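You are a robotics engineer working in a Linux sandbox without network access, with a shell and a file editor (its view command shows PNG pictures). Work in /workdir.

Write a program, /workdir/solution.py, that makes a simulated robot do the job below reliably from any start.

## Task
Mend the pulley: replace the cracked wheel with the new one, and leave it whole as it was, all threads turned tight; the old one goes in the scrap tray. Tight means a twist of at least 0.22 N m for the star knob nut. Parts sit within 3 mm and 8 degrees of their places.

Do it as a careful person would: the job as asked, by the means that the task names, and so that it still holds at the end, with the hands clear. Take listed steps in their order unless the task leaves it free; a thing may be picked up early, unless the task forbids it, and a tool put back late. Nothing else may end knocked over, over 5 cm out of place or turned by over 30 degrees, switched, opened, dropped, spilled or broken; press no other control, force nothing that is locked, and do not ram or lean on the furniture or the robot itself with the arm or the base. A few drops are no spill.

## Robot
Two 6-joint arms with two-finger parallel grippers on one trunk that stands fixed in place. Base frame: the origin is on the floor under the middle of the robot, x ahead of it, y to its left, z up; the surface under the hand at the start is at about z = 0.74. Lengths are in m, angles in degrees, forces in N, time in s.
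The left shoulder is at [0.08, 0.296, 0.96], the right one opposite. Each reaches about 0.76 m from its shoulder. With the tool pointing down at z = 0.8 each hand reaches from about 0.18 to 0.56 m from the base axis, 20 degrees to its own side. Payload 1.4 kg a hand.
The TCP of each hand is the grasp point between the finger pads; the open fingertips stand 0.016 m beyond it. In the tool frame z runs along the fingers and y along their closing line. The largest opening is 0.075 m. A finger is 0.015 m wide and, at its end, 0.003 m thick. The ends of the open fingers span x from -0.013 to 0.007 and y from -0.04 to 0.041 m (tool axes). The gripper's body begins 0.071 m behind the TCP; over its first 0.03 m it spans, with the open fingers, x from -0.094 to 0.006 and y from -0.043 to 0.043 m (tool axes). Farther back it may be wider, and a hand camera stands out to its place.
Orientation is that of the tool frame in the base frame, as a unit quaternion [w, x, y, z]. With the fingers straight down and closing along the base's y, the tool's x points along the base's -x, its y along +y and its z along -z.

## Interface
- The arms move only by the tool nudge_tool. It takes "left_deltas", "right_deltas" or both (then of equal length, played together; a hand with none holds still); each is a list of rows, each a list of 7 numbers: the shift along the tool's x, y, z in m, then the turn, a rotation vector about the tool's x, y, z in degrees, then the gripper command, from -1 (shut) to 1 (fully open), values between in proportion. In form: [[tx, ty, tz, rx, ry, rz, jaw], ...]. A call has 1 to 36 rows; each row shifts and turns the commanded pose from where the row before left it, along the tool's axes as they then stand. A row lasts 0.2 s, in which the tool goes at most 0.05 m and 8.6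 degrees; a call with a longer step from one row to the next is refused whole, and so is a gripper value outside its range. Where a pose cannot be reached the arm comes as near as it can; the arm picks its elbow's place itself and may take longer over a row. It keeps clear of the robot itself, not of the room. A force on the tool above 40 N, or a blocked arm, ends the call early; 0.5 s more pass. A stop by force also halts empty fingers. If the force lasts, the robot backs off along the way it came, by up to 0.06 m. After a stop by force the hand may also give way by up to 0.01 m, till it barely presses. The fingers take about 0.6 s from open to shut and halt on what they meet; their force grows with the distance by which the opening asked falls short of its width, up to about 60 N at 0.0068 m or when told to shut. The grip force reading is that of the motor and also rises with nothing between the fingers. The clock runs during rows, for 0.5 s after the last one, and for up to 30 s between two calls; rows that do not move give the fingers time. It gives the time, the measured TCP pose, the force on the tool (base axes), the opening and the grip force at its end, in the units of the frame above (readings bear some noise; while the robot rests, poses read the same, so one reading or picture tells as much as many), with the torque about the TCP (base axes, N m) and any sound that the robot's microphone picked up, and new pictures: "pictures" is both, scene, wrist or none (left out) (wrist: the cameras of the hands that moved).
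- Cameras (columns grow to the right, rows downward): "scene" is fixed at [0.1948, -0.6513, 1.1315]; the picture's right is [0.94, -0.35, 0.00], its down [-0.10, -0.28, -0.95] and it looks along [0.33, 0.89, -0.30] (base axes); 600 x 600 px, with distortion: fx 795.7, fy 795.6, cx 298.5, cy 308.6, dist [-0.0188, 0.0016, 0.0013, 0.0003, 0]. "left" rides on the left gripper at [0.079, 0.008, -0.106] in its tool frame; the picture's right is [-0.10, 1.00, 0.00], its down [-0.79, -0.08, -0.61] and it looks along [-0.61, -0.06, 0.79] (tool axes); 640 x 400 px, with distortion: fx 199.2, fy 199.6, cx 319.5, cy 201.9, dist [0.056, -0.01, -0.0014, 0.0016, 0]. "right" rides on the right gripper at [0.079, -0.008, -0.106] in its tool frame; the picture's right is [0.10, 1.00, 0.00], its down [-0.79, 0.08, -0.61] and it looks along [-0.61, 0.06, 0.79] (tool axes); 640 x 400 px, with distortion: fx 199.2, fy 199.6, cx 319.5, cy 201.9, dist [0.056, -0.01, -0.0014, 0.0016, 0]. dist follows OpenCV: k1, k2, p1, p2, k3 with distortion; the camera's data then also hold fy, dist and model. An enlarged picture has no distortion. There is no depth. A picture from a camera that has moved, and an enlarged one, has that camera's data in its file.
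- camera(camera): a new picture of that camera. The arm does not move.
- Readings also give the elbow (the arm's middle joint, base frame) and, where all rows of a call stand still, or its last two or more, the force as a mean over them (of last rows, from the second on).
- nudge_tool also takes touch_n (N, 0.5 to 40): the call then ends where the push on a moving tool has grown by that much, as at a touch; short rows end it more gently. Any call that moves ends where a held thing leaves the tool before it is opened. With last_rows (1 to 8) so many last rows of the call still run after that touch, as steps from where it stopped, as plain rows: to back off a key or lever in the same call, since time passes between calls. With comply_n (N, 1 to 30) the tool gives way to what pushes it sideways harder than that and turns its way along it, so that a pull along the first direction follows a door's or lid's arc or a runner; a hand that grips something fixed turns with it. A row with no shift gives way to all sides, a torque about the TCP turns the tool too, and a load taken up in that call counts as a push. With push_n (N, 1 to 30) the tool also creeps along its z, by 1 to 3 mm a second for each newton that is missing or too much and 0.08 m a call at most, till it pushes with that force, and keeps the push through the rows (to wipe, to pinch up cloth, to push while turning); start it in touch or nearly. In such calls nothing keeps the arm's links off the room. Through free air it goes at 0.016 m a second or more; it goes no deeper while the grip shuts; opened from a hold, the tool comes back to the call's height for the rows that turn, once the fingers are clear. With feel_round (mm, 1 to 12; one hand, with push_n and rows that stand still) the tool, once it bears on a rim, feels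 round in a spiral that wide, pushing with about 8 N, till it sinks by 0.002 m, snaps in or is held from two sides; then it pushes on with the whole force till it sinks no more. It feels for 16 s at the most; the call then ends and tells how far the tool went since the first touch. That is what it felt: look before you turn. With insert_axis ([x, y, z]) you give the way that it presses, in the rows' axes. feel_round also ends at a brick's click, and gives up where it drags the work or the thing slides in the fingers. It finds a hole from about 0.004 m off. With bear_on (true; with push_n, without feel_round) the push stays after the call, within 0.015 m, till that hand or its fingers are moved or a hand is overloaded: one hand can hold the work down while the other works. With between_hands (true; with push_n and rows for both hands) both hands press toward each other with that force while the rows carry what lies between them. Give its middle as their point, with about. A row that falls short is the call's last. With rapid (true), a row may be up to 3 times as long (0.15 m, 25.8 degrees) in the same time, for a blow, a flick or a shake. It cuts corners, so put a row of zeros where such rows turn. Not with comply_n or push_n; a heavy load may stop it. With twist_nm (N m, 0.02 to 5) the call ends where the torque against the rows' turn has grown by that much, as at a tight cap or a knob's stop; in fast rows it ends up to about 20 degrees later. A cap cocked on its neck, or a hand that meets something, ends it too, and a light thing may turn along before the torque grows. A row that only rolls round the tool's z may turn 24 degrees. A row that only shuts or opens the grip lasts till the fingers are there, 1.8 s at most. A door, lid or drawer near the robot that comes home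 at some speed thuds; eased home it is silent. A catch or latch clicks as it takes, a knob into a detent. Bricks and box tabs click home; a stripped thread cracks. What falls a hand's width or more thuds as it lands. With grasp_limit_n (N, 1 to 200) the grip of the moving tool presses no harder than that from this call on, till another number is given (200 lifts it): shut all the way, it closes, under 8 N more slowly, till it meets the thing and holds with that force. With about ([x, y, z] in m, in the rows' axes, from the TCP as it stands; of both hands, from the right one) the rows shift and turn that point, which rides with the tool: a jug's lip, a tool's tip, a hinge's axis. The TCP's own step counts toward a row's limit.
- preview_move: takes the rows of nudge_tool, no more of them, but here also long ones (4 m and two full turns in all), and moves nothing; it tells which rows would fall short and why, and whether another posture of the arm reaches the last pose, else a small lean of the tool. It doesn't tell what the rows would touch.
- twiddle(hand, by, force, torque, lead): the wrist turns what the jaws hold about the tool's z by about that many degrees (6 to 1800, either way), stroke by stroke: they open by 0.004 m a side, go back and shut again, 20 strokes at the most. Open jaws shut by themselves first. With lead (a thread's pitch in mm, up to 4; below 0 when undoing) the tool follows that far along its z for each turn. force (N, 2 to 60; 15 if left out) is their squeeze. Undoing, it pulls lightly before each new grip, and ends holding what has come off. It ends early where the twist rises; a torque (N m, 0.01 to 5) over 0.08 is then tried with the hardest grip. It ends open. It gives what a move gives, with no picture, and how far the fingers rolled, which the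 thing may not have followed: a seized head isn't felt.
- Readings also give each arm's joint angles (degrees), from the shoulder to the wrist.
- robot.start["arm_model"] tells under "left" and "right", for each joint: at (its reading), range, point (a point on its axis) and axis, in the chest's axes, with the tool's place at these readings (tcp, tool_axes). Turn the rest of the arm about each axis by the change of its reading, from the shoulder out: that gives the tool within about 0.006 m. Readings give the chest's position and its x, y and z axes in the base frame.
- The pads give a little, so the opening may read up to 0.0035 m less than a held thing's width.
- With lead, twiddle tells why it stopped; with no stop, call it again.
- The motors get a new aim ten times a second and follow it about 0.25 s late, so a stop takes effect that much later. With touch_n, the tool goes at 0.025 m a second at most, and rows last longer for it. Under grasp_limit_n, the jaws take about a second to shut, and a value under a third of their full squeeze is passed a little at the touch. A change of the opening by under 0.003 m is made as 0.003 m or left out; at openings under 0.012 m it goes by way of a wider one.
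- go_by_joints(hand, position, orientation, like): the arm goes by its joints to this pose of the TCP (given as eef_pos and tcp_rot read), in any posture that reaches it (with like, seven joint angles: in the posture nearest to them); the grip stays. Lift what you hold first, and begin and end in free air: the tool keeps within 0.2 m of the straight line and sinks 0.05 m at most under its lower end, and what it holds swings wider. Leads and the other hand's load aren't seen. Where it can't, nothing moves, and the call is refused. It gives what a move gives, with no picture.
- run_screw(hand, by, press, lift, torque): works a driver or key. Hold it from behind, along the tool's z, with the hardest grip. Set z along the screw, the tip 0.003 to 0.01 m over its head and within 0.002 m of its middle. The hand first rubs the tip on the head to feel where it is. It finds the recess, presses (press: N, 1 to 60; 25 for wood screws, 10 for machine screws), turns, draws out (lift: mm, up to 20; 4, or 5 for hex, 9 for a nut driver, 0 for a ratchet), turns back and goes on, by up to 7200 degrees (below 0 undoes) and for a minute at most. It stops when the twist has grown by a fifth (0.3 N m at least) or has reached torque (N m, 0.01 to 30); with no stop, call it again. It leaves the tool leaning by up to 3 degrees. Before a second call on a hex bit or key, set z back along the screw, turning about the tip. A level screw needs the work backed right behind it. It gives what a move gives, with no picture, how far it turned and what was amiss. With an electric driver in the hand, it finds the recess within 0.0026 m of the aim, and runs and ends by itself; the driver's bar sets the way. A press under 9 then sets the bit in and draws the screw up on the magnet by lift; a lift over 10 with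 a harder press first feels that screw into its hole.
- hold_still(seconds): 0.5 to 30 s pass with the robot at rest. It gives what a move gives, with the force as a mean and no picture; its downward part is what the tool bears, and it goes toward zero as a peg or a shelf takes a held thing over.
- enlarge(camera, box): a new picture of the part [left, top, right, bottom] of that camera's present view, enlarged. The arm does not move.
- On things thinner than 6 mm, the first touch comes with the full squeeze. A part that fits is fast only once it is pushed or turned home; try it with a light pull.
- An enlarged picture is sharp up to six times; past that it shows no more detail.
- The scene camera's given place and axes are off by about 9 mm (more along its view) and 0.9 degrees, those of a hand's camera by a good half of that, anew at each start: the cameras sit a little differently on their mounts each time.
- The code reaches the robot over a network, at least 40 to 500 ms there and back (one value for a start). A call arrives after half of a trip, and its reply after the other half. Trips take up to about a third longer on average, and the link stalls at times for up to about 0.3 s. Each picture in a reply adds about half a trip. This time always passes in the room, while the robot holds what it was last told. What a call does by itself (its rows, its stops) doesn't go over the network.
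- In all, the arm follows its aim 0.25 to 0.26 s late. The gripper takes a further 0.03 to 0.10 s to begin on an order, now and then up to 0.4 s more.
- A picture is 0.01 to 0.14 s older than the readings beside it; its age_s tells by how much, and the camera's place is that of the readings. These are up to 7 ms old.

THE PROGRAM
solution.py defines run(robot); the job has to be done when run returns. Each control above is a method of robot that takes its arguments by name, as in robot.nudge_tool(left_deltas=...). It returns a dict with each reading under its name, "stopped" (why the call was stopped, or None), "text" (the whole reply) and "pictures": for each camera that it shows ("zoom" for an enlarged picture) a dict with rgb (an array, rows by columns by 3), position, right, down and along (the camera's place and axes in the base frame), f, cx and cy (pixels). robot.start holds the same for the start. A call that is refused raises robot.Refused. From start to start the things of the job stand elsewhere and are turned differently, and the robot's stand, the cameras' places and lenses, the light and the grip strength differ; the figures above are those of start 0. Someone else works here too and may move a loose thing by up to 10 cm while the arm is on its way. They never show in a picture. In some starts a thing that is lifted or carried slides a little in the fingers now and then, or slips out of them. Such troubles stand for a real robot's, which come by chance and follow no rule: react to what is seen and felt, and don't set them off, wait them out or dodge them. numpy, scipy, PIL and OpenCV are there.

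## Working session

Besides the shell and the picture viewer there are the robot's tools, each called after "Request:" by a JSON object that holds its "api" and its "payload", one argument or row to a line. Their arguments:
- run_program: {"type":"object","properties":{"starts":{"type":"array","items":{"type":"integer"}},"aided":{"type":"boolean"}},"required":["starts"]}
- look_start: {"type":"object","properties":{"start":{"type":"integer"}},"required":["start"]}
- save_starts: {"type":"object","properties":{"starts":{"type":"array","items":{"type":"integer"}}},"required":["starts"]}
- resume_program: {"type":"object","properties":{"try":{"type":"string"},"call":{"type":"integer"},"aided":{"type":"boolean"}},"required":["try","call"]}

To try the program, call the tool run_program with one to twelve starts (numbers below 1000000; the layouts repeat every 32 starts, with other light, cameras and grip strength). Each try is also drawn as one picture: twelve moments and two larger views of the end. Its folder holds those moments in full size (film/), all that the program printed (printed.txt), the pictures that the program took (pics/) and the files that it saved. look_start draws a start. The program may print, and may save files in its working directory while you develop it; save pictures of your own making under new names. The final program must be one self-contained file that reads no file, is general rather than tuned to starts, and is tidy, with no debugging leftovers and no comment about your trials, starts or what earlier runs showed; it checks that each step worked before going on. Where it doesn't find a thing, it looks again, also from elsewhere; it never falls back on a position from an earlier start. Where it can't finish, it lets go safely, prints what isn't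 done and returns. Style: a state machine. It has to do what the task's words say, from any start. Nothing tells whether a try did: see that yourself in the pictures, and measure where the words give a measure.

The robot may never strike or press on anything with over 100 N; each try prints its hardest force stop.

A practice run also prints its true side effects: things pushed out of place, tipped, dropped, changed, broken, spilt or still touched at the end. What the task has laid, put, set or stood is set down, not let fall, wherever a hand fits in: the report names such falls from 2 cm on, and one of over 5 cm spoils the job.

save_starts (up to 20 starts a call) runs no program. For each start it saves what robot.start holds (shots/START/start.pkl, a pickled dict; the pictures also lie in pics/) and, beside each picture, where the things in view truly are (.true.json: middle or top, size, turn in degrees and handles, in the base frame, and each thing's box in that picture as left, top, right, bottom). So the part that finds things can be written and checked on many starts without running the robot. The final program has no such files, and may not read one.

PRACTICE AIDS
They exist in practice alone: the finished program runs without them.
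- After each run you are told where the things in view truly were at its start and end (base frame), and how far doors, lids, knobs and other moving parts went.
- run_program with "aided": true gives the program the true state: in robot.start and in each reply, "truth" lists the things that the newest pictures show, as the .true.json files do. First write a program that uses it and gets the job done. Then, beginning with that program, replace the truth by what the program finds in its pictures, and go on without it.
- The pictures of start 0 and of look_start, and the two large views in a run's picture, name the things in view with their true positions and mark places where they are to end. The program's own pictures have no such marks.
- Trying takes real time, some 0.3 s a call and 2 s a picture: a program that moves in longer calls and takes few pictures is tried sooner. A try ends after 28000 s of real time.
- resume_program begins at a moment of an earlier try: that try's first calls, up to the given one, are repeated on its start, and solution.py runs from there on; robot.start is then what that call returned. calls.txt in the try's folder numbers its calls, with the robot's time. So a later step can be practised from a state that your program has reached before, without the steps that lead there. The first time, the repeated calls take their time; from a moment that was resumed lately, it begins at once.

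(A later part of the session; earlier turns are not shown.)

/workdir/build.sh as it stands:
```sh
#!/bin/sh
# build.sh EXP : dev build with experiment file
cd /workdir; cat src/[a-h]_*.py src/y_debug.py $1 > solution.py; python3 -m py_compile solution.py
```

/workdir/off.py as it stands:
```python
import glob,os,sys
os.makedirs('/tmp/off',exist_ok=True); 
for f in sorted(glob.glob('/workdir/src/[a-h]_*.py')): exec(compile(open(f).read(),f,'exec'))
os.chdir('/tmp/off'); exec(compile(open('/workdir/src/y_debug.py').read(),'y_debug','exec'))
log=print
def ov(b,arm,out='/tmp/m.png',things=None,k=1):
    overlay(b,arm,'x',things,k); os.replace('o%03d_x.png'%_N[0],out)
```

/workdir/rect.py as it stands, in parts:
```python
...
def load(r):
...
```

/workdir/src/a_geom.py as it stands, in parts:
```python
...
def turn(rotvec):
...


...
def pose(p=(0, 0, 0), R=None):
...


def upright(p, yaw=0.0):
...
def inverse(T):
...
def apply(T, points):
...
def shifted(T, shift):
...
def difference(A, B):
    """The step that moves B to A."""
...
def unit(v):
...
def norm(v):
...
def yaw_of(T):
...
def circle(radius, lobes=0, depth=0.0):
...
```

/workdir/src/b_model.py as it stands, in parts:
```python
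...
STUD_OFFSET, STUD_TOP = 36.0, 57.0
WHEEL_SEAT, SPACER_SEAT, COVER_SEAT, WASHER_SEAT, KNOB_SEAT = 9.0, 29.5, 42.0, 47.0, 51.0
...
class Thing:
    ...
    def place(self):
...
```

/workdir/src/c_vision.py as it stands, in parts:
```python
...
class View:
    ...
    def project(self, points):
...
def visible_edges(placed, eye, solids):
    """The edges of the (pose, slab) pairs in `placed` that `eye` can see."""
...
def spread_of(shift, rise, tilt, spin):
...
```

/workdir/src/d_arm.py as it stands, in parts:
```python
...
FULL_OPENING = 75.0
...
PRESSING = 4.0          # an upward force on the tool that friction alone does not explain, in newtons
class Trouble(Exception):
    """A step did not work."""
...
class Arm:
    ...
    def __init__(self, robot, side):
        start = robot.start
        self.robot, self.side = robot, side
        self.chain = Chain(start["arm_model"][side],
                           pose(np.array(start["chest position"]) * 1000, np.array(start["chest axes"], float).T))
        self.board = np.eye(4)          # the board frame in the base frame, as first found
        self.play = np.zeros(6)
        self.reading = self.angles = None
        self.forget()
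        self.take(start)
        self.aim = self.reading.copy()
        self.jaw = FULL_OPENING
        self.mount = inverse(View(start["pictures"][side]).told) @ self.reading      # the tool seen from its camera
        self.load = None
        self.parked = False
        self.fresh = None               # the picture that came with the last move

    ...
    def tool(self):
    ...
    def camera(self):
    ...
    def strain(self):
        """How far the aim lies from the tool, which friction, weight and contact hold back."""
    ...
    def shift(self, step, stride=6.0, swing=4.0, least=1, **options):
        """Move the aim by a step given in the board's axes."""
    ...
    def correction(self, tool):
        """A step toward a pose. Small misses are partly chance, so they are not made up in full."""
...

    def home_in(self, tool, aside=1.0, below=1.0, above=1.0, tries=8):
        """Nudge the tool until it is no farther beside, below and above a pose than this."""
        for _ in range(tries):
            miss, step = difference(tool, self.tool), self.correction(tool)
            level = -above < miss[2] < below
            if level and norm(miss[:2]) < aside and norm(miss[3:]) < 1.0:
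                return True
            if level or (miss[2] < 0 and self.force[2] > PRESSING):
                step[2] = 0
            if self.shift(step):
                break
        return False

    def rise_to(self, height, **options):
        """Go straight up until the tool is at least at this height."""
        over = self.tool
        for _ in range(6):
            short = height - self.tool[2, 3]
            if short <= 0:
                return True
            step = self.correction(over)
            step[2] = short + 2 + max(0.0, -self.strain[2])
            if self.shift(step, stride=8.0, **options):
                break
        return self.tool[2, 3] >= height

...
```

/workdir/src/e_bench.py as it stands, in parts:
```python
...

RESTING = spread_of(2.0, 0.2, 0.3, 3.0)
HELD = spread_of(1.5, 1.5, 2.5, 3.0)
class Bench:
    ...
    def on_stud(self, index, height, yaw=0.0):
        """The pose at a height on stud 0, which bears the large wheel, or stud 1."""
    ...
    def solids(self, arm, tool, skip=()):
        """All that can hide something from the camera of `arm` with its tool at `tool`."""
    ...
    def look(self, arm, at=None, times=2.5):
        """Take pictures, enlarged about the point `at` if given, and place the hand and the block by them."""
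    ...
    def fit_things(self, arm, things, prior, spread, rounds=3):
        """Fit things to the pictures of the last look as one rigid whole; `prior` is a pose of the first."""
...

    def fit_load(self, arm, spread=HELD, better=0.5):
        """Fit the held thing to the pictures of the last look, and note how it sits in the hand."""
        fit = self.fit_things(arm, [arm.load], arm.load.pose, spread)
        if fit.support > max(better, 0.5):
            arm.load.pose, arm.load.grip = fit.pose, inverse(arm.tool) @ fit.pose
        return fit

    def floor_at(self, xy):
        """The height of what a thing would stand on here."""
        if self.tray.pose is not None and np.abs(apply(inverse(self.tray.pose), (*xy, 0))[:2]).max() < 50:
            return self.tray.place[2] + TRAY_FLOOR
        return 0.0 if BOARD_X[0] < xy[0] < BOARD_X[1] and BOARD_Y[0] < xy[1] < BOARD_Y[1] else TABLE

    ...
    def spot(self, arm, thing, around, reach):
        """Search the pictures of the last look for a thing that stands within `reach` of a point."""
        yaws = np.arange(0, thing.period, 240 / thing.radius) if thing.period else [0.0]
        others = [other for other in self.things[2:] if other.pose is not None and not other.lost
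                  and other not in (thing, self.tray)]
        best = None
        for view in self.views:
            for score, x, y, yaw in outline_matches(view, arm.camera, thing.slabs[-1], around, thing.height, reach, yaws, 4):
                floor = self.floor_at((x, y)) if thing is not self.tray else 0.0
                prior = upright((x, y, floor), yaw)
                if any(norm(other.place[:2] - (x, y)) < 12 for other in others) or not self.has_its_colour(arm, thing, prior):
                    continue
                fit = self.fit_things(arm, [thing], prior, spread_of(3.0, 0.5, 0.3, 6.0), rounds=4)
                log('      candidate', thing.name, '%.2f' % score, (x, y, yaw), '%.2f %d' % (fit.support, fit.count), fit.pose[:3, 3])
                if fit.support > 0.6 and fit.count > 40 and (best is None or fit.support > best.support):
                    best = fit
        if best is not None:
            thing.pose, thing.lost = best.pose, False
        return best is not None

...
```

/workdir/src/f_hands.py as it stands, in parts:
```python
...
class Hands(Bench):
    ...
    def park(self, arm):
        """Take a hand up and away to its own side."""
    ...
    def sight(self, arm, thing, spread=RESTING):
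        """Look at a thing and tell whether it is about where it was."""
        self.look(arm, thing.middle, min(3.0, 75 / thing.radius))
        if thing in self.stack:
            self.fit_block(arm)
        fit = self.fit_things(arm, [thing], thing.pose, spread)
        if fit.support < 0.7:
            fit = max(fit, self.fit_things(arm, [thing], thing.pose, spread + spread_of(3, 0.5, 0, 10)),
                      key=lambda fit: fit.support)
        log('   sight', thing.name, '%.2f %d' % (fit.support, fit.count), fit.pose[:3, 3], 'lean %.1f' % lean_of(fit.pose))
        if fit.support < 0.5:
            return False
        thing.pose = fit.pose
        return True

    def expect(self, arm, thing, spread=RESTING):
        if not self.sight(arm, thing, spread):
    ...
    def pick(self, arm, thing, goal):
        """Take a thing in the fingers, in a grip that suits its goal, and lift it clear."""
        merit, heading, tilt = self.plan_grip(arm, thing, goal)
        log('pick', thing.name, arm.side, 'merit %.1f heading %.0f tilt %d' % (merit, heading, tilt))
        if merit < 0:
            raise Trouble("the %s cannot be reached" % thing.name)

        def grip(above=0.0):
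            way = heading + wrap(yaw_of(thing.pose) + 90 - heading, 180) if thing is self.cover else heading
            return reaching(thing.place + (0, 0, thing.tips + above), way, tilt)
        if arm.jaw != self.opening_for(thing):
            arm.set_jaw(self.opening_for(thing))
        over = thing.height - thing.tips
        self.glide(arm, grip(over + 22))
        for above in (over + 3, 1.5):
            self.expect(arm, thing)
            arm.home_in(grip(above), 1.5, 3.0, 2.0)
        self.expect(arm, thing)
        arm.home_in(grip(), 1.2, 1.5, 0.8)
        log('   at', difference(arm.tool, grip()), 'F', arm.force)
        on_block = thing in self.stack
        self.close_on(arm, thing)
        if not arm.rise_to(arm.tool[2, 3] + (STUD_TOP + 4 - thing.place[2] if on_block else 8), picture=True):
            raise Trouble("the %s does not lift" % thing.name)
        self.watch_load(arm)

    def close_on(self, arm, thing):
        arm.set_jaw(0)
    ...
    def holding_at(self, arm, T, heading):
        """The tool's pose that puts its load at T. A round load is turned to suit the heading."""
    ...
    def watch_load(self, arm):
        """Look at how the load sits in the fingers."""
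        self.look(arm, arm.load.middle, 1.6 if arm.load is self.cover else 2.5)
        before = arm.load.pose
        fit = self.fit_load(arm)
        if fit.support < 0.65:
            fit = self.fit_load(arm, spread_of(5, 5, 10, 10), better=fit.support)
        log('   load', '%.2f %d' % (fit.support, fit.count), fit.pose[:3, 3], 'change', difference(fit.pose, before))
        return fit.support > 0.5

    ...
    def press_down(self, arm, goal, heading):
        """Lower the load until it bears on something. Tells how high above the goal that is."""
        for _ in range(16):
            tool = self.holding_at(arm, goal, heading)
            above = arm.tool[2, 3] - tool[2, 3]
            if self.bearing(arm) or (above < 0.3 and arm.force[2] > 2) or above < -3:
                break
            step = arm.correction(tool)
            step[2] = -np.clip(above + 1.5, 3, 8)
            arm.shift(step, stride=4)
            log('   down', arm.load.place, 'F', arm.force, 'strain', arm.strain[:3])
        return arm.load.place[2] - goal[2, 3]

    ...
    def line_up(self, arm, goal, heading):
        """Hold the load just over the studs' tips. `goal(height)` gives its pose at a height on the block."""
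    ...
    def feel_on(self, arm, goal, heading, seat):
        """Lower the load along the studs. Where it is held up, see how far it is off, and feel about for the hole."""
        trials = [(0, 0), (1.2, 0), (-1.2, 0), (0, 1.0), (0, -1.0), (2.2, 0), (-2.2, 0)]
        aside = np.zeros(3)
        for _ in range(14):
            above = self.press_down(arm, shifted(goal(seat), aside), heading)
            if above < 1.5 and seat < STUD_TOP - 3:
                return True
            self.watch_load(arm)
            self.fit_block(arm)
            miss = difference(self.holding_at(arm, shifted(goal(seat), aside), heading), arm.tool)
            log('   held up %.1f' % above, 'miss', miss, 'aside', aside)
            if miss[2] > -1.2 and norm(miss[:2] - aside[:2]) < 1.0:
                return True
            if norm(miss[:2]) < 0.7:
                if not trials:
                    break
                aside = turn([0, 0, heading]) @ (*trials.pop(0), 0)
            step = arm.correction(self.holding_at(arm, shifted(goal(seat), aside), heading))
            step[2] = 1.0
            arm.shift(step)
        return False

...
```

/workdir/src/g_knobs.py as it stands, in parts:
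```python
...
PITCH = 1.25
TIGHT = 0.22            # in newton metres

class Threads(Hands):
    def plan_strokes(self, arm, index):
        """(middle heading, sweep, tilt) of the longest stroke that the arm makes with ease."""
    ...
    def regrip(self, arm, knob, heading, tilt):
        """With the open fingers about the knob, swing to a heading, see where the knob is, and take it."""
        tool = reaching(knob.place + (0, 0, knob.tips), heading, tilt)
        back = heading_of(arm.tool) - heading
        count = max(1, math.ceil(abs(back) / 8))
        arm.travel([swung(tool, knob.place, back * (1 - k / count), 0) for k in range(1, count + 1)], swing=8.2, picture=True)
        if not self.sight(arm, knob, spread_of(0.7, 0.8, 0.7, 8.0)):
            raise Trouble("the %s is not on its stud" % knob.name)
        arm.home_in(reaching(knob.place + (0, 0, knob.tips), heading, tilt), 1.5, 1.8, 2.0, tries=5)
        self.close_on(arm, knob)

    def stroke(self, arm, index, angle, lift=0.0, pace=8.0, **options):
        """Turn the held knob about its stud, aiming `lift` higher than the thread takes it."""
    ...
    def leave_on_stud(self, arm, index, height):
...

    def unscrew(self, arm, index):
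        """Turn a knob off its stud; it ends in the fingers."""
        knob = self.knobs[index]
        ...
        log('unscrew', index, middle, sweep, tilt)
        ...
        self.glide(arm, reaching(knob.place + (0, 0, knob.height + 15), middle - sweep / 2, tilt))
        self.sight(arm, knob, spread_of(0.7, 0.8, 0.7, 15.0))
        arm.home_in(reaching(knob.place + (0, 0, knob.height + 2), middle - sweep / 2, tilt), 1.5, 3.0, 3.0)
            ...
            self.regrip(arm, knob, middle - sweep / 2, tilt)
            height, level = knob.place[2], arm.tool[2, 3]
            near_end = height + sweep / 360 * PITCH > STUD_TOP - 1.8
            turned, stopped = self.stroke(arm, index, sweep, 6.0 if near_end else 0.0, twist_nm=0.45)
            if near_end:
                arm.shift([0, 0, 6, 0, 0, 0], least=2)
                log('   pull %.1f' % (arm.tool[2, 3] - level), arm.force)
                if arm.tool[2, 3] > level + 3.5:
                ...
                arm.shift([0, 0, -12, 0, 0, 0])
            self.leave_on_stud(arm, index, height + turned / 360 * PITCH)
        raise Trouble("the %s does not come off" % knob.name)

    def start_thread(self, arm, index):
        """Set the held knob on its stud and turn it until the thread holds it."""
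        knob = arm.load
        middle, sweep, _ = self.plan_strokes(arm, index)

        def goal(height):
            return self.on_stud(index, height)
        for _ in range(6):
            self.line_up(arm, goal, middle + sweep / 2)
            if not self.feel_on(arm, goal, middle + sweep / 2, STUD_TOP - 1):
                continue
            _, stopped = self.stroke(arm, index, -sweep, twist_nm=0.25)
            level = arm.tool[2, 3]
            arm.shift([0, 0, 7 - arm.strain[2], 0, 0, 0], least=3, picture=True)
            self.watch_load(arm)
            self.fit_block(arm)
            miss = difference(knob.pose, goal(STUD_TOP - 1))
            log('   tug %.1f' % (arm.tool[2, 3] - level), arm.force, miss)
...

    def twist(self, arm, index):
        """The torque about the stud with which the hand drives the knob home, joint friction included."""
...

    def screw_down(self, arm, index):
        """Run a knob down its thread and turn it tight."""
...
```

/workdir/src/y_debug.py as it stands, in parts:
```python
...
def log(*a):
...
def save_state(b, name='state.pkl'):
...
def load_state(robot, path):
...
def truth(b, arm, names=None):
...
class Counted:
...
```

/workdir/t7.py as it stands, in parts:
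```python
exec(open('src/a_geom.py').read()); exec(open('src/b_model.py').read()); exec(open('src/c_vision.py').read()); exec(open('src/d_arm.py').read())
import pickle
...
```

```bash
cd /workdir && grep -v -e colour -e candidate runs/021_start3/log.txt | cut -c1-150 | awk '/pick knob/{exit} {print}' | grep -v "   down" | head -130
```

```text
   (look 0.87 380 [-1.56 -1.56 -1.09  0.27  0.09 -0.35] )
wheel True tray True
STATE over.pkl call 380
pick new wheel left merit 9.6 heading -43 tilt 30
   sight new wheel 0.82 556 [ -20.09 -164.99    0.4 ] lean 0.1
   sight new wheel 0.81 530 [ -20.24 -165.03    0.37] lean 0.0
   sight new wheel 0.74 512 [ -20.2  -164.98    0.28] lean 0.0
   at [-0.02 -0.53 -1.14 -0.22 -0.11  0.15] F [-4.5  3.3  1. ]
   gap 56.4
   load 0.77 548 [ -20.66 -164.51   11.03] change [-0.4   0.34 -0.59 -0.04  0.08  0.  ]
   load 0.66 546 [-3.15 37.73 75.3 ] change [ 0.1  -0.04 -0.03 -0.    0.05 -0.  ]
   load 0.68 546 [-2.13 36.99 62.72] change [-0.03  0.02  0.01 -0.01 -0.   -0.  ]
   sight new wheel 0.79 534 [-0.38 35.73  9.33] lean 0.2
   seated [ 0.28 -0.05  0.33 -0.04  0.18 -0.  ]
new wheel [505. 106. 768.] y-72 t0 | pulley bl [504.  70. 778.] y-90 t0
STATE s_newwheel.pkl call 425
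pick spacer 1 left merit 10.0 heading -38 tilt 14
   sight spacer 1 0.96 156 [-76.29 -48.1   -0.19] lean 0.2
   sight spacer 1 0.88 156 [-76.11 -48.31  -0.3 ] lean 0.3
   sight spacer 1 0.91 156 [-75.85 -48.59  -0.41] lean 0.4
   at [-0.27 -1.02 -1.26 -0.17 -0.2  -0.09] F [ 1.6 -0.4  5.2]
   gap 20.3
   load 0.99 94 [-76.18 -50.03  11.05] change [ 0.2  -0.29  0.18  0.4   1.32 -0.  ]
   load 0.93 94 [ 1.57 35.48 78.91] change [ 0.06 -0.15 -0.09 -1.4   0.3   0.  ]
   load 0.96 92 [-1.32 36.1  61.69] change [ 0.05 -0.19 -0.12 -1.31 -0.32  0.  ]
   sight spacer 1 0.76 140 [-1.23 36.26 28.58] lean 0.4
   seated [-0.63  0.42 -0.92 -0.07 -0.4   0.  ]
brass spa [504. 106. 784.] y-91 t0 | brass spa [504.  34. 784.] y-90 t0 | pulley bl [504.  70. 778.] y-90 t0
STATE s_spacer1.pkl call 460
pick cover left merit 9.1 heading -90 tilt 14
   sight cover 0.95 478 [ -0.05 218.79   9.85] lean 0.1
   sight cover 0.98 478 [ -0.07 218.82   9.89] lean 0.1
   sight cover 0.99 478 [ -0.17 218.86   9.85] lean 0.1
   at [-0.91  0.06 -0.39  0.04  0.25 -0.02] F [ 4.3 -0.1 -1.8]
   gap 47.6
   load 0.97 418 [ -3.42 218.77  17.85] change [-0.09 -0.01 -0.28  0.11  0.11  0.2 ]
   load 0.93 420 [ 2.2   5.17 74.12] change [ 0.01 -0.04  0.09 -0.02  0.56 -0.04]
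   load 0.90 418 [ 0.68 -0.85 65.75] change [ 0.02 -0.07 -0.11 -0.03 -0.01  0.07]
   sight cover 0.87 450 [-0.32 -0.49 42.15] lean 0.2
   seated [ 0.03  0.08  0.16  0.16  0.16 -0.02]
pulley bl [505.  69. 793.] y-90 t0 | pulley bl [504.  70. 778.] y-90 t0
STATE s_cover.pkl call 498
pick washer 1 left merit 10.0 heading -26 tilt 14
   sight washer 1 0.79 194 [-75.28  60.21  -0.08] lean 0.1
   sight washer 1 0.72 194 [-74.1   59.51  -0.82] lean 0.1
   sight washer 1 0.78 194 [-73.94  59.41  -0.93] lean 0.3
   at [-0.51 -0.11  1.27 -0.07  0.16  0.05] F [-2.   0.4  3. ]
   gap 23.7
   load 0.79 144 [-71.88  61.74   8.74] change [ 0.31 -0.31 -0.5   0.52 -1.06 -0.  ]
   load 0.90 144 [ 0.75 38.53 76.67] change [ 0.3  -0.19 -0.26  0.56  0.15  0.  ]
   load 0.87 142 [-0.41 36.2  61.6 ] change [ 0.18 -0.11 -0.23  0.03 -0.05 -0.  ]
   sight washer 1 0.77 180 [-0.01 36.31 45.71] lean 1.3
   seated [-0.07 -0.04 -1.35 -0.7  -1.32 -0.  ]
thick was [504. 107. 798.] y-96 t0 | thick was [428.  77. 751.] y-91 t0 | pulley bl [505.  70. 778.] y-90 t0
STATE s_washer1.pkl call 541
pick washer 2 left merit 10.0 heading -32 tilt 14
   sight washer 2 0.69 194 [-75.7    7.21  -0.04] lean 0.1
   sight washer 2 0.70 194 [-77.36   7.93  -0.08] lean 0.1
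   sight washer 2 0.75 194 [-77.66   7.56  -0.13] lean 0.1
   at [ 0.47 -0.24  0.78  0.28  0.06 -0.1 ] F [-0.1  0.3  0.6]
   gap 23.7
   load 0.84 140 [-74.77   4.91  11.25] change [ 3.53 -2.03  1.74  1.17  2.86 -0.01]
   load 0.96 140 [  2.07 -36.56  78.8 ] change [ 0.95 -0.7  -0.86 -0.06 -0.32 -0.  ]
   load 0.92 140 [  0.77 -34.58  63.38] change [ 0.73 -0.52 -0.74 -0.17 -0.76 -0.  ]
   sight washer 2 0.82 180 [ -0.47 -37.04  46.49] lean 0.7
   seated [-0.06 -0.89 -0.42 -0.39 -0.73 -0.  ]
thick was [504. 106. 798.] y-96 t0 | thick was [505.  33. 798.] y-105 t0 | pulley bl [505.  70. 778.] y-90 t0
STATE s_washer2.pkl call 581
```

```bash
cd /workdir && cut -c1-150 runs/021_start3/log.txt | awk '/pick knob/{p=1} p{print}' | head -90
```

```text
pick knob 1 left merit 9.5 heading 34 tilt 18
   sight knob 1 0.84 238 [-74.8  170.5   -0.15] lean 0.1
   sight knob 1 0.84 242 [-74.65 170.54  -0.31] lean 0.4
   sight knob 1 0.82 250 [-74.38 170.6   -0.44] lean 0.5
   at [-0.09  0.14 -1.17 -0.14  0.06 -0.04] F [-0.8  0.   1. ]
   gap 34.8
   load 0.89 208 [-72.21 170.62  11.58] change [ 0.76  0.31 -0.44 -0.21  0.13 -0.18]
STATE kp0.pkl call 597
   load 0.90 208 [ 3.44 40.2  73.05] change [ 0.17  0.12 -0.13  0.13 -0.07 -0.01]
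   load 0.87 208 [-0.79 36.36 65.42] change [-0.16 -0.13  0.12 -0.07  0.03  0.02]
   down [ 1.21 35.92 55.39] F [-3.8  1.   1.1] strain [-2.83 -8.54 -1.36]
   down [ 1.17 35.85 55.24] F [ 2.8 -1.3  5.6] strain [-2.93 -7.01 -4.16]
   load 0.85 212 [ 1.26 36.1  55.23] change [-0.27 -0.12 -0.29 -0.66  1.48 -0.88]
   held up -0.7 miss [-1.4  -0.19  0.57  0.28 -1.11 -0.05] aside [0. 0. 0.]
   down [ 0.55 36.07 54.39] F [-1.4  1.5  3.9] strain [-2.89 -7.28 -5.86]
   load 0.86 212 [ 0.39 36.07 55.11] change [-0.1  -0.13  0.06 -0.31  0.19 -0.16]
   held up -1.5 miss [-1.1  -0.35  0.66  0.65 -0.16  0.4 ] aside [0. 0. 0.]
   down [ 0.45 36.15 54.99] F [0.6 0.5 2.4] strain [-4.29 -7.73 -7.76]
   load 0.88 212 [ 0.52 36.1  55.1 ] change [-0.15 -0.13  0.   -0.49  0.5  -0.26]
   held up -0.8 miss [-1.2  -0.29  0.66  0.58 -0.27 -0.08] aside [0. 0. 0.]
   down [ 0.71 36.03 55.14] F [ 3.9 -1.   4.7] strain [-6.12 -7.85 -9.86]
   load 0.89 212 [ 0.51 35.98 55.11] change [-0.21 -0.16  0.07 -0.35  0.4   0.12]
   held up -0.7 miss [-1.17 -0.24  0.64  0.54 -0.33 -0.17] aside [0. 0. 0.]
   down [ 0.64 35.88 54.72] F [ 5.5 -0.8  7.2] strain [ -7.59  -7.85 -11.56]
   load 0.90 216 [ 0.66 36.13 55.05] change [-0.1  -0.06 -0.11 -0.55  0.85  0.22]
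   held up -1.1 miss [-1.36 -0.3   0.69  0.32 -0.46 -0.28] aside [0. 0. 0.]
   load 0.92 216 [ 0.7  36.12 55.02] change [-0.09 -0.08 -0.   -0.24  0.3  -0.02]
   held up -0.6 miss [-1.36 -0.26  0.71  0.38 -0.35 -0.27] aside [0. 0. 0.]
   load 0.91 216 [ 0.62 36.06 55.02] change [-0.29 -0.19  0.02 -0.6   0.88 -0.1 ]
   held up -1.1 miss [-1.33 -0.26  0.69  0.38 -0.3   0.1 ] aside [0. 0. 0.]
   down [ 0.9  36.18 54.92] F [ 1.8 -0.3  5. ] strain [-11.02  -8.74 -11.46]
   load 0.92 216 [ 0.51 35.91 55.21] change [-0.32 -0.27  0.15 -0.47  0.53  0.16]
   held up -0.8 miss [-1.18 -0.23  0.52  0.55 -0.38  0.14] aside [0. 0. 0.]
   load 0.91 220 [ 0.55 35.96 55.22] change [-0.09 -0.05 -0.08 -0.43  0.61 -0.07]
   held up -0.4 miss [-1.21 -0.34  0.54  0.57 -0.25  0.19] aside [0. 0. 0.]
   load 0.93 220 [ 0.63 36.06 55.12] change [-0.01  0.03 -0.08 -0.09  0.35 -0.03]
   held up -0.5 miss [-1.36 -0.31  0.62  0.31 -0.31 -0.1 ] aside [0. 0. 0.]
   load 0.90 220 [ 0.73 36.08 55.07] change [-0.17 -0.09 -0.02 -0.46  0.63  0.02]
   held up -0.6 miss [-1.44 -0.26  0.64  0.25 -0.4  -0.27] aside [0. 0. 0.]
   load 0.91 220 [ 0.66 36.11 55.14] change [-0.02 -0.03  0.02 -0.07  0.02 -0.08]
   held up -0.8 miss [-1.41 -0.31  0.6   0.35 -0.36 -0.51] aside [0. 0. 0.]
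   load 0.90 220 [ 0.76 36.08 55.14] change [-0.17 -0.13 -0.01 -0.52  0.71  0.02]
   held up -0.6 miss [-1.44 -0.28  0.59  0.28 -0.39 -0.38] aside [0. 0. 0.]
   down [ 0.31 35.77 54.88] F [4.  0.6 2.8] strain [-16.26  -9.04  -8.86]
   load 0.90 220 [ 1.24 36.84 54.8 ] change [ 0.91  0.63 -0.58  1.01 -0.69  0.62]
   held up -0.9 miss [-1.84 -0.72  1.3  -0.76  1.17  0.2 ] aside [0. 0. 0.]
   load 0.86 222 [-3.98 33.68 70.39] change [-0.74 -0.56  0.5  -1.14  0.55 -0.63]
   load 0.87 220 [ 0.68 37.77 63.13] change [ 0.12  0.06 -0.04  0.13 -0.11  0.09]
   down [ 0.64 34.66 58.66] F [0.  0.  0.6] strain [-2.87 -7.26 -3.46]
   down [ 0.75 35.48 54.81] F [1.6 0.3 1.8] strain [-4.35 -8.49 -4.04]
   down [ 0.64 35.35 54.33] F [1.7 0.8 3.1] strain [-5.31 -8.09 -6.54]
   load 0.92 220 [ 1.86 37.05 54.63] change [ 0.83  0.52 -0.6   0.65 -0.72  1.38]
   held up -1.4 miss [-2.38 -1.14  1.42 -0.52  1.22 -0.11] aside [0. 0. 0.]
   down [ 1.81 36.3  54.46] F [1.7 0.2 1.4] strain [-10.    -9.95  -8.44]
   down [ 1.81 36.36 54.67] F [ 5.8 -3.8  2. ] strain [-12.32 -11.44 -11.74]
   down [ 1.61 36.39 53.88] F [ 4.7 -1.5  4.7] strain [-13.73 -10.44 -13.94]
   load 0.90 220 [ 2.36 37.21 54.36] change [ 0.16  0.14 -0.1   0.36 -0.05  0.53]
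   held up -2.0 miss [-2.69 -1.16  1.61 -0.97  0.81 -0.06] aside [0. 0. 0.]
   load 0.90 220 [ 2.3  37.17 54.33] change [-0.    0.04  0.01  0.15 -0.03 -0.  ]
   held up -1.6 miss [-2.67 -1.09  1.62 -0.97  0.85 -0.06] aside [0. 0. 0.]
   down [ 1.09 35.56 53.84] F [ 4.  -1.5  5.7] strain [-19.38 -12.6  -15.04]
   load 0.90 220 [ 0.96 36.42 55.02] change [-0.83 -0.5   0.63 -0.71  0.52 -0.82]
   held up -1.9 miss [-1.89 -0.89  0.75  0.6   0.05 -0.1 ] aside [0. 0. 0.]
   load 0.89 220 [ 0.71 36.32 55.1 ] change [-0.21 -0.13  0.12 -0.05  0.05 -0.09]
   held up -0.7 miss [-1.73 -0.76  0.64  0.65 -0.01 -0.14] aside [0. 0. 0.]
   load 0.89 220 [ 0.66 36.28 55.13] change [-0.04 -0.02  0.02  0.02  0.01 -0.01]
   held up -0.6 miss [-1.7  -0.72  0.63  0.61 -0.01 -0.28] aside [0. 0. 0.]
   load 0.89 220 [ 0.51 36.27 55.18] change [-0.04 -0.03  0.02 -0.03  0.04 -0.01]
   held up -0.8 miss [-1.67 -0.72  0.58  0.65 -0.08 -0.3 ] aside [0. 0. 0.]
   down [ 0.22 36.64 54.99] F [1.  5.1 3. ] strain [-23.97 -14.43 -14.24]
   load 0.89 220 [ 0.48 36.22 55.19] change [-0.02 -0.01 -0.01 -0.11  0.18 -0.04]
   held up -0.8 miss [-1.71 -0.65  0.58  0.54 -0.06 -0.59] aside [0. 0. 0.]
   down [ 0.61 35.48 55.12] F [3.3 1.5 2.8] strain [-26.87 -14.5  -16.24]
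   load 0.91 222 [ 0.63 36.01 55.12] change [-0.21 -0.16  0.05 -0.39  0.54 -0.14]
   held up -0.7 miss [-1.76 -0.57  0.58  0.48 -0.25 -0.65] aside [0. 0. 0.]
   load 0.90 222 [ 0.62 35.98 55.17] change [-0.04 -0.02  0.02 -0.04  0.11  0.02]
   held up -0.4 miss [-1.73 -0.6   0.54  0.49 -0.29 -0.47] aside [0. 0. 0.]
   down [ 0.58 35.66 54.59] F [4.8 1.8 4.5] strain [-29.68 -15.56 -17.14]
   load 0.91 224 [ 0.79 36.12 55.06] change [-0.04 -0.08 -0.05 -0.59  0.54  0.13]
   held up -1.2 miss [-1.86 -0.69  0.65  0.38 -0.15 -0.33] aside [0. 0. 0.]
   load 0.91 224 [ 0.71 36.07 55.13] change [-0.08 -0.04  0.03 -0.06  0.09 -0.1 ]
   held up -0.7 miss [-1.78 -0.66  0.58  0.38 -0.25 -0.15] aside [0. 0. 0.]
   load 0.89 226 [ 0.97 36.26 55.05] change [ 0.11  0.04 -0.13 -0.42  0.61  0.19]
   held up -0.7 miss [-1.99 -0.79  0.7   0.26 -0.03 -0.02] aside [0. 0. 0.]
   down [ 0.81 35.4  54.91] F [4.6 3.5 3.4] strain [-33.84 -16.95 -17.14]
   load 0.90 226 [ 0.97 36.17 55.04] change [-0.12 -0.12  0.03 -0.34  0.31  0.05]
   held up -0.9 miss [-1.99 -0.77  0.68  0.3  -0.11 -0.03] aside [0. 0. 0.]
   (look 0.92 602 [-1.33 -2.04 -0.47 -0.26  0.09 -0.13] )
   load 0.90 226 [-3.5  35.4  67.11] change [ 0.22  0.15 -0.13  0.31 -0.36 -0.14]
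   load 0.90 226 [ 2.4  36.63 64.17] change [ 0.68  0.47 -0.34  0.54 -0.42  0.3 ]
```

```bash
cd /workdir && cut -c1-150 runs/021_start3/log.txt | awk '/pick knob/{p=1} p{print}' | tail -n +90 | grep -n -v -e "   down" -e "held up" | awk 'NR<12 || /look|STATE|stroke|tug|!!/' | head -40; grep -h "pull" runs/01[678]*/log.txt | head -20
```

```text
1:   load 0.90 226 [ 2.4  36.63 64.17] change [ 0.68  0.47 -0.34  0.54 -0.42  0.3 ]
7:   load 0.91 226 [ 1.94 37.   54.47] change [ 0.29  0.25  0.2   0.67 -0.65  3.66]
9:   load 0.90 226 [ 2.12 37.09 54.43] change [ 0.1   0.09 -0.04  0.09  0.03  0.55]
11:   load 0.90 226 [ 2.05 37.18 54.4 ] change [ 0.01  0.05 -0.02  0.2   0.07  0.05]
14:   load 0.91 226 [ 2.08 37.13 54.45] change [-0.04  0.05  0.02  0.3   0.05 -0.1 ]
16:   load 0.88 226 [ 2.07 37.1  54.37] change [ 0.1   0.11 -0.    0.39 -0.31 -0.08]
18:   load 0.90 226 [ 0.82 36.32 55.13] change [-1.12 -0.77  0.67 -1.07  0.67 -0.64]
20:   load 0.88 226 [ 0.58 36.11 55.16] change [-0.27 -0.16  0.14 -0.04  0.06 -0.19]
23:   load 0.89 228 [ 0.43 36.04 55.29] change [-0.11 -0.05  0.03 -0.1   0.23 -0.16]
26:   load 0.87 228 [ 0.41 36.1  55.36] change [ 0.03 -0.04 -0.07 -0.39  0.26 -0.05]
28:   load 0.89 230 [ 0.37 36.06 55.41] change [-0.09 -0.08  0.03 -0.16  0.18 -0.04]
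40:   (look 0.90 600 [-1.13 -2.04 -0.11 -0.21  0.02 -0.28] )
47:   stroke -120 None Tz -0.02 rise -1.9 F [0.  0.3 0.9]
49:   tug 0.4 [-5.3 -0.6 -6.4] [  0.39  -2.43  -1.09   0.1   -0.03 -52.1 ]
129:STATE exc.pkl call 930
   pull 0.9 [-0.3  1.5 -2.4]
   pull 1.9 [-3.6  0.1 -6.4]
   pull 9.3 [ 6.9 -0.3 -0.4]
   pull 1.0 [-4.3  2.4 -2.9]
   pull 1.2 [-7.   2.7 -4.3]
   pull 8.4 [-5.9  3.2 -0.4]
   pull 1.3 [-4.8  2.9 -5.1]
   pull 0.9 [-3.2  2.6 -4.3]
   pull 10.4 [-1.7  2.2 -1. ]
thick was [430. 130. 751.] y-97 t0 | thick was [504.  34. 798.] y-91 t0 | pulley bl [504.  70. 778.] y-90 t0
thick was [430. 130. 751.] y-97 t0 | thick was [428.  77. 751.] y-91 t0 | pulley bl [504.  70. 778.] y-90 t0
pulley bl [505. 289. 761.] y-90 t0 | pulley bl [504.  70. 778.] y-90 t0
brass spa [429.  22. 755.] y-106 t0 | brass spa [504.  34. 784.] y-90 t0 | pulley bl [504.  70. 778.] y-90 t0
cracked w [435. -41. 759.] y-86 t0 | pulley bl [504.  70. 778.] y-90 t0
```

```bash
cd /workdir && cat >> off.py <<'EOF'
def close(b,arm,th,T=None,size=600,view=-1):
    """overlay crop about a thing"""
    if T is not None:
        th.pose=T
        if th.grip is not None: th.grip=inverse(arm.tool)@T
    v=b.views[view];cam=arm.camera
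    c=v.project(apply(inverse(cam),th.middle));d=norm(th.middle-cam[:3,3]);half=v.focal[0]*th.radius*1.25/d
    k=size/2/half
    M=np.array([[k,0,size/2-k*c[0]],[0,k,size/2-k*c[1]]])
    im=cv2.warpAffine(np.ascontiguousarray((255*(v.rgb/255.)**0.6).astype(np.uint8)[:,:,::-1]),M,(size,size),flags=cv2.INTER_CUBIC)
    sol=b.solids(arm,arm.tool,skip=[th])+[(th.pose,s.planes,0.3,s) for s in th.solids]
    e=visible_edges([(th.pose,s) for s in th.slabs],cam[:3,3],sol)
    for u in v.project(apply(inverse(cam),e.at)): cv2.circle(im,tuple(int(x) for x in np.round(M@np.r_[u,1])),2,(0,0,255),-1)
    return im
EOF
cat > t21.py <<'EOF'
exec(open('/workdir/off.py').read())
ims=[]
for f,n in (('kp0','knob 1'),('s_washer1','washer 1'),('s_spacer1','spacer 1')):
    b=load_state(None,'/workdir/runs/021_start3/%s.pkl'%f);L=b.left
    th=next(t for t in b.things if t.name==n)
    T={'washer 1':upright((*b.on_stud(0,0)[:2,3],47)),'spacer 1':upright((*b.on_stud(0,0)[:2,3],29.5))}.get(n)
    if T is not None:
        T=b.fit_things(L,[th],T,spread_of(1,0.01,0.01,1)).pose
    ims.append(close(b,L,th,T,640));print(th.pose[:3,3])
cv2.imwrite('/tmp/m.png',np.hstack(ims))
EOF
python3 t21.py
```

```text
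[-72.21 170.62  11.58]
[-1.05 36.88 47.  ]
[-1.9  36.58 29.5 ]
```

View /tmp/m.png

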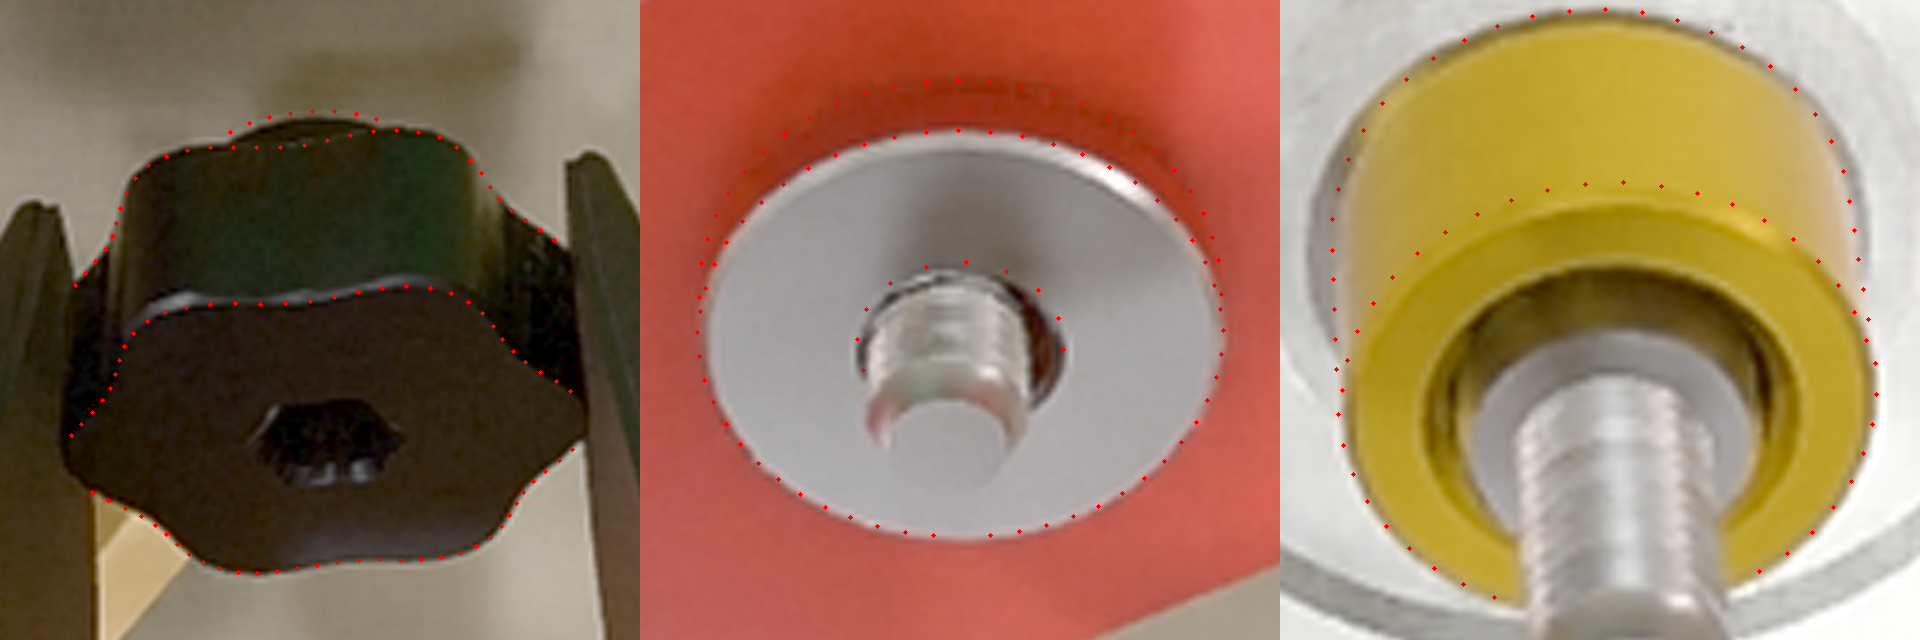

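```bash
cd /workdir && python3 - <<'EOF'
def sub(p,a,b):
    s=open(p).read(); assert a in s,(p,a); open(p,'w').write(s.replace(a,b))
def between(p,a,b,new):
    s=open(p).read(); i=s.index(a); j=s.index(b,i) if b else len(s); open(p,'w').write(s[:i]+new+s[j:])
# arm
sub('src/d_arm.py','''        self.aim = self.reading.copy()
        self.jaw = FULL_OPENING''','''        self.aim = self.reading.copy()
        self.unloaded = np.zeros(6)     # the strain when the tool was last brought to a pose in free air
        self.jaw = FULL_OPENING''')
between('src/d_arm.py','    def home_in','    def rise_to','''    def gently(self, step):
        """Make a step, but push sideways on nothing harder than a few millimetres of strain do."""
        push = ((self.strain - self.unloaded)[:3] @ self.board[:3, :3] + step[:3])[:2]
        step[:2] -= push * max(0.0, 1 - 5.0 / max(norm(push), 1e-6))
        return self.shift(step, stride=4)

    def home_in(self, tool, aside=1.0, below=1.0, above=1.0, tries=8):
        """Nudge the tool until it is no farther beside, below and above a pose than this."""
        for _ in range(tries):
            miss, step = difference(tool, self.tool), self.correction(tool)
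            level = -above < miss[2] < below
            if level and norm(miss[:2]) < aside and norm(miss[3:]) < 1.0:
                break
            if level or (miss[2] < 0 and self.force[2] > PRESSING):
                step[2] = 0
            if norm(self.strain[:2] + step[:2]) > 20 + norm(step[:2]) or self.shift(step):
                break
        self.unloaded = self.strain

''')
# bench
between('src/e_bench.py','    def fit_load','    def floor_at','''    def fit_load(self, arm):
        """Fit the held thing to the pictures of the last look, and note how it sits in the hand.

        One view tells distance poorly, so the distance is kept unless the thing is seen to have slid.
        """
        before = arm.load.pose
        sight = unit(arm.load.middle - arm.camera[:3, 3])
        steady = HELD.copy()
        steady[:3, :3] *= np.eye(3) - 0.999 * np.outer(sight, sight)
        steady[:3, :3] = HELD[0, 0] * (np.eye(3) - 0.999 * np.outer(sight, sight))
        fit = self.fit_things(arm, [arm.load], before, steady)
        change = difference(fit.pose, before)
        if fit.support < 0.6 or norm(change[:3]) > 1.5 or norm(change[3:5]) > 4:
            for spread in (HELD, spread_of(5, 5, 10, 10)):
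                loose = self.fit_things(arm, [arm.load], fit.pose if spread is HELD else before, spread)
                if loose.support > fit.support + 0.03:
                    fit = loose
        if fit.support > 0.5:
            arm.load.pose, arm.load.grip = fit.pose, inverse(arm.tool) @ fit.pose
        return fit

'''.replace('''        steady[:3, :3] *= np.eye(3) - 0.999 * np.outer(sight, sight)\n''',''))
# hands
sub('src/f_hands.py','''        self.close_on(arm, thing)
        if not arm.rise_to''','''        resting = upright(thing.place, yaw_of(thing.pose))
        self.close_on(arm, thing)
        self.look(arm, thing.middle, 1.6 if thing is self.cover else 2.5)
        fit = self.fit_things(arm, [thing], pose((*thing.place[:2], level), resting[:3, :3]), spread_of(2.0, 0.1, 1.5, 3.0))
        log('   gripped %.2f' % fit.support, difference(fit.pose, thing.pose))
        if fit.support > 0.5:
            thing.pose, thing.grip = fit.pose, inverse(arm.tool) @ fit.pose
        if not arm.rise_to''')
sub('src/f_hands.py','''        resting = upright(thing.place, yaw_of(thing.pose))
''','')
sub('src/f_hands.py','pose((*thing.place[:2], level), resting[:3, :3])','upright((*thing.place[:2], level), yaw_of(thing.pose))')
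sub('src/f_hands.py','''        over = thing.height - thing.tips
''','''        over, level = thing.height - thing.tips, thing.place[2]
''')
sub('src/f_hands.py','''        fit = self.fit_things(arm, [thing], thing.pose, spread)
        if fit.support < 0.7:
            fit = max(fit, self.fit_things(arm, [thing], thing.pose, spread + spread_of(3, 0.5, 0, 10)),
                      key=lambda fit: fit.support)
''','''        fit = self.fit_things(arm, [thing], thing.pose, spread)
        if fit.support < 0.7:
            loose = self.fit_things(arm, [thing], thing.pose, spread + spread_of(3, 0, 0, 10))
            fit = loose if loose.support > fit.support + 0.03 else fit
''')
sub('src/f_hands.py','''        thing.pose = fit.pose
        return True

    def expect''','''        thing.pose = upright((*fit.pose[:2, 3], thing.place[2]), yaw_of(fit.pose)) if spread is RESTING else fit.pose
        return True

    def expect''')
sub('src/e_bench.py','RESTING = spread_of(2.0, 0.2, 0.3, 3.0)','RESTING = spread_of(2.0, 0.1, 0.2, 3.0)')
sub('src/e_bench.py','thing.pose, thing.lost = best.pose, False','''place = best.pose[:2, 3]
            thing.pose = upright((*place, self.floor_at(place) if thing is not self.tray else 0.0), yaw_of(best.pose))
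            thing.lost = False''')
sub('src/f_hands.py','''        if fit.support < 0.65:
            fit = self.fit_load(arm, spread_of(5, 5, 10, 10), better=fit.support)
''','')
sub('src/f_hands.py','''            arm.shift(step, stride=4)
            log('   down\'''','''            arm.gently(step)
            log('   down\'''')
sub('src/f_hands.py','''            step[2] = 1.0
            arm.shift(step)''','''            step[2] = 1.0
            arm.gently(step)''')
sub('src/f_hands.py','''        self.watch_load(arm)
        if self.press_down(arm, goal, heading) > 4:''','''        self.watch_load(arm)
        arm.home_in(self.holding_at(arm, shifted(goal, (0, 0, 9)), heading), 2.5, 4.0, 3.0)
        if self.press_down(arm, goal, heading) > 4:''')
sub('src/f_hands.py',"if above < 1.5 and seat < STUD_TOP - 3:","if above < 1.5:")
sub('src/f_hands.py',"            if miss[2] > -1.2 and norm(miss[:2] - aside[:2]) < 1.0:\n","            if miss[2] > -1.5:\n")
# knobs
sub('src/g_knobs.py',"spread_of(0.7, 0.8, 0.7, 8.0)","ON_THREAD")
sub('src/g_knobs.py',"self.sight(arm, knob, spread_of(0.7, 0.8, 0.7, 15.0))","self.sight(arm, knob, ON_THREAD + spread_of(0, 0, 0, 15))")
sub('src/g_knobs.py',"TIGHT = 0.22 ","ON_THREAD = spread_of(0.15, 1.0, 0.4, 8.0)\nTIGHT = 0.22 ")
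between('src/g_knobs.py','            height, level = knob.place[2], arm.tool[2, 3]','            self.leave_on_stud(arm, index, height + turned','''            height, level = knob.place[2], arm.tool[2, 3]
            near_end = height + sweep / 360 * PITCH > STUD_TOP - 1.8
            turned, _ = self.stroke(arm, index, sweep, 6.0 if near_end else 0.0, twist_nm=0.45)
            if near_end and self.comes_free(arm, index, level):
                return
''')
sub('src/g_knobs.py','    def unscrew(','''    def comes_free(self, arm, index, level):
        """Pull lightly on the held knob. Tells whether it rose from this level and left the block behind."""
        arm.shift([0, 0, arm.unloaded[2] + 12 - arm.strain[2], 0, 0, 0], least=3)
        log('   pull %.1f' % (arm.tool[2, 3] - level), arm.force)
        if arm.tool[2, 3] > level + 3.5:
            self.look(arm, self.on_stud(index, COVER_SEAT)[:3, 3], 2.0)
            fit = self.fit_things(arm, [self.base, self.cover], self.base.pose, spread_of(0.7, 2.0, 2.0, 0.6))
            log('   block %.2f' % fit.support, difference(fit.pose, self.base.pose))
            if apply(fit.pose @ inverse(self.base.pose), self.on_stud(index, 0)[:3, 3])[2] < 2:
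                return True
        arm.shift([0, 0, arm.unloaded[2] - arm.strain[2], 0, 0, 0], least=2)
        return False

    def unscrew(''')
between('src/g_knobs.py','    def start_thread','    def twist','''    def start_thread(self, arm, index):
        """Set the held knob on its stud and turn it until the thread holds it."""
        knob = arm.load
        middle, sweep, _ = self.plan_strokes(arm, index)
        heading = middle + sweep / 2
        for ahead in (0, 0, 1.2, -1.2, 0, 2.2, -2.2):
            def goal(height):
                return shifted(self.on_stud(index, height), turn([0, 0, heading]) @ (ahead, 0, 0))
            self.line_up(arm, goal, heading)
            self.press_down(arm, goal(STUD_TOP - 2), heading)
            level = arm.tool[2, 3]
            self.stroke(arm, index, -sweep, twist_nm=0.25)
            if not self.comes_free(arm, index, level):
                return self.leave_on_stud(arm, index, STUD_TOP - 1.5)
        raise Trouble("the %s does not take the thread" % knob.name)

''')
EOF
cat > exp.py <<'EOF'
@guarded
def run(robot):
    robot=Counted(robot,581)
    b=load_state(robot,'/workdir/runs/021_start3/s_washer2.pkl');L=b.left;R=b.right
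    for k in b.knobs: k.pose=upright((*k.place[:2],0),yaw_of(k.pose))
    for i in (0,1):
        b.pick(L,b.knobs[i],b.on_stud(i,56)); save_state(b,'kp%d.pkl'%i)
        b.start_thread(L,i); b.screw_down(L,i); L.shift(np.zeros(6),picture=True); log(truth(b,L,['knob']))
        save_state(b,'kt%d.pkl'%i)
    b.park(L)
EOF
./build.sh exp.py
```

```text
(no output)
```

Request:
{"api": "resume_program", "payload": {
  "try": "021_start3",
  "call": 581,
  "aided": true
}}

```text
start 3: the program ran to its end; ended at 1444 s after 298 calls; force stops 0; side effects: none; picture: runs/022_start3/film.png
truly, at the start (base frame, m): small black wheel middle [0.505, 0.034, 0.768], turned -90.0 degrees; new wheel middle [0.485, -0.095, 0.759], turned -90.0 degrees; pulley block cover middle [0.505, 0.07, 0.793], turned -90.0 degrees; thick washer middle [0.505, 0.106, 0.798], turned -90.0 degrees; thick washer middle [0.505, 0.034, 0.798], turned -90.0 degrees; star knob nut middle [0.505, 0.106, 0.81], turned -90.0 degrees; star knob nut middle [0.505, 0.034, 0.81], turned -90.0 degrees; cracked wheel middle [0.505, 0.106, 0.768], turned -90.0 degrees; scrap top [0.515, -0.22, 0.753], turned -90.0 degrees; pulley block base middle [0.505, 0.07, 0.778], turned -90.0 degrees; scrap tray middle [0.515, -0.22, 0.761], turned -90.0 degrees; pulley project board middle [0.55, 0.07, 0.749], turned -90.0 degrees
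truly, at the end (base frame, m): small black wheel middle [0.504, 0.034, 0.768], turned -93.0 degrees; new wheel middle [0.506, 0.105, 0.768], turned -70.0 degrees; pulley block cover middle [0.505, 0.069, 0.793], turned -91.0 degrees; thick washer middle [0.505, 0.105, 0.798], turned -97.0 degrees; thick washer middle [0.505, 0.033, 0.798], turned -109.0 degrees; star knob nut middle [0.505, 0.105, 0.81], turned -47.0 degrees; star knob nut middle [0.505, 0.033, 0.81], turned -7.0 degrees; cracked wheel middle [0.435, -0.041, 0.759], turned -86.0 degrees; scrap top [0.515, -0.22, 0.753], turned -90.0 degrees; scrap tray middle [0.515, -0.22, 0.761], turned -90.0 degrees
```

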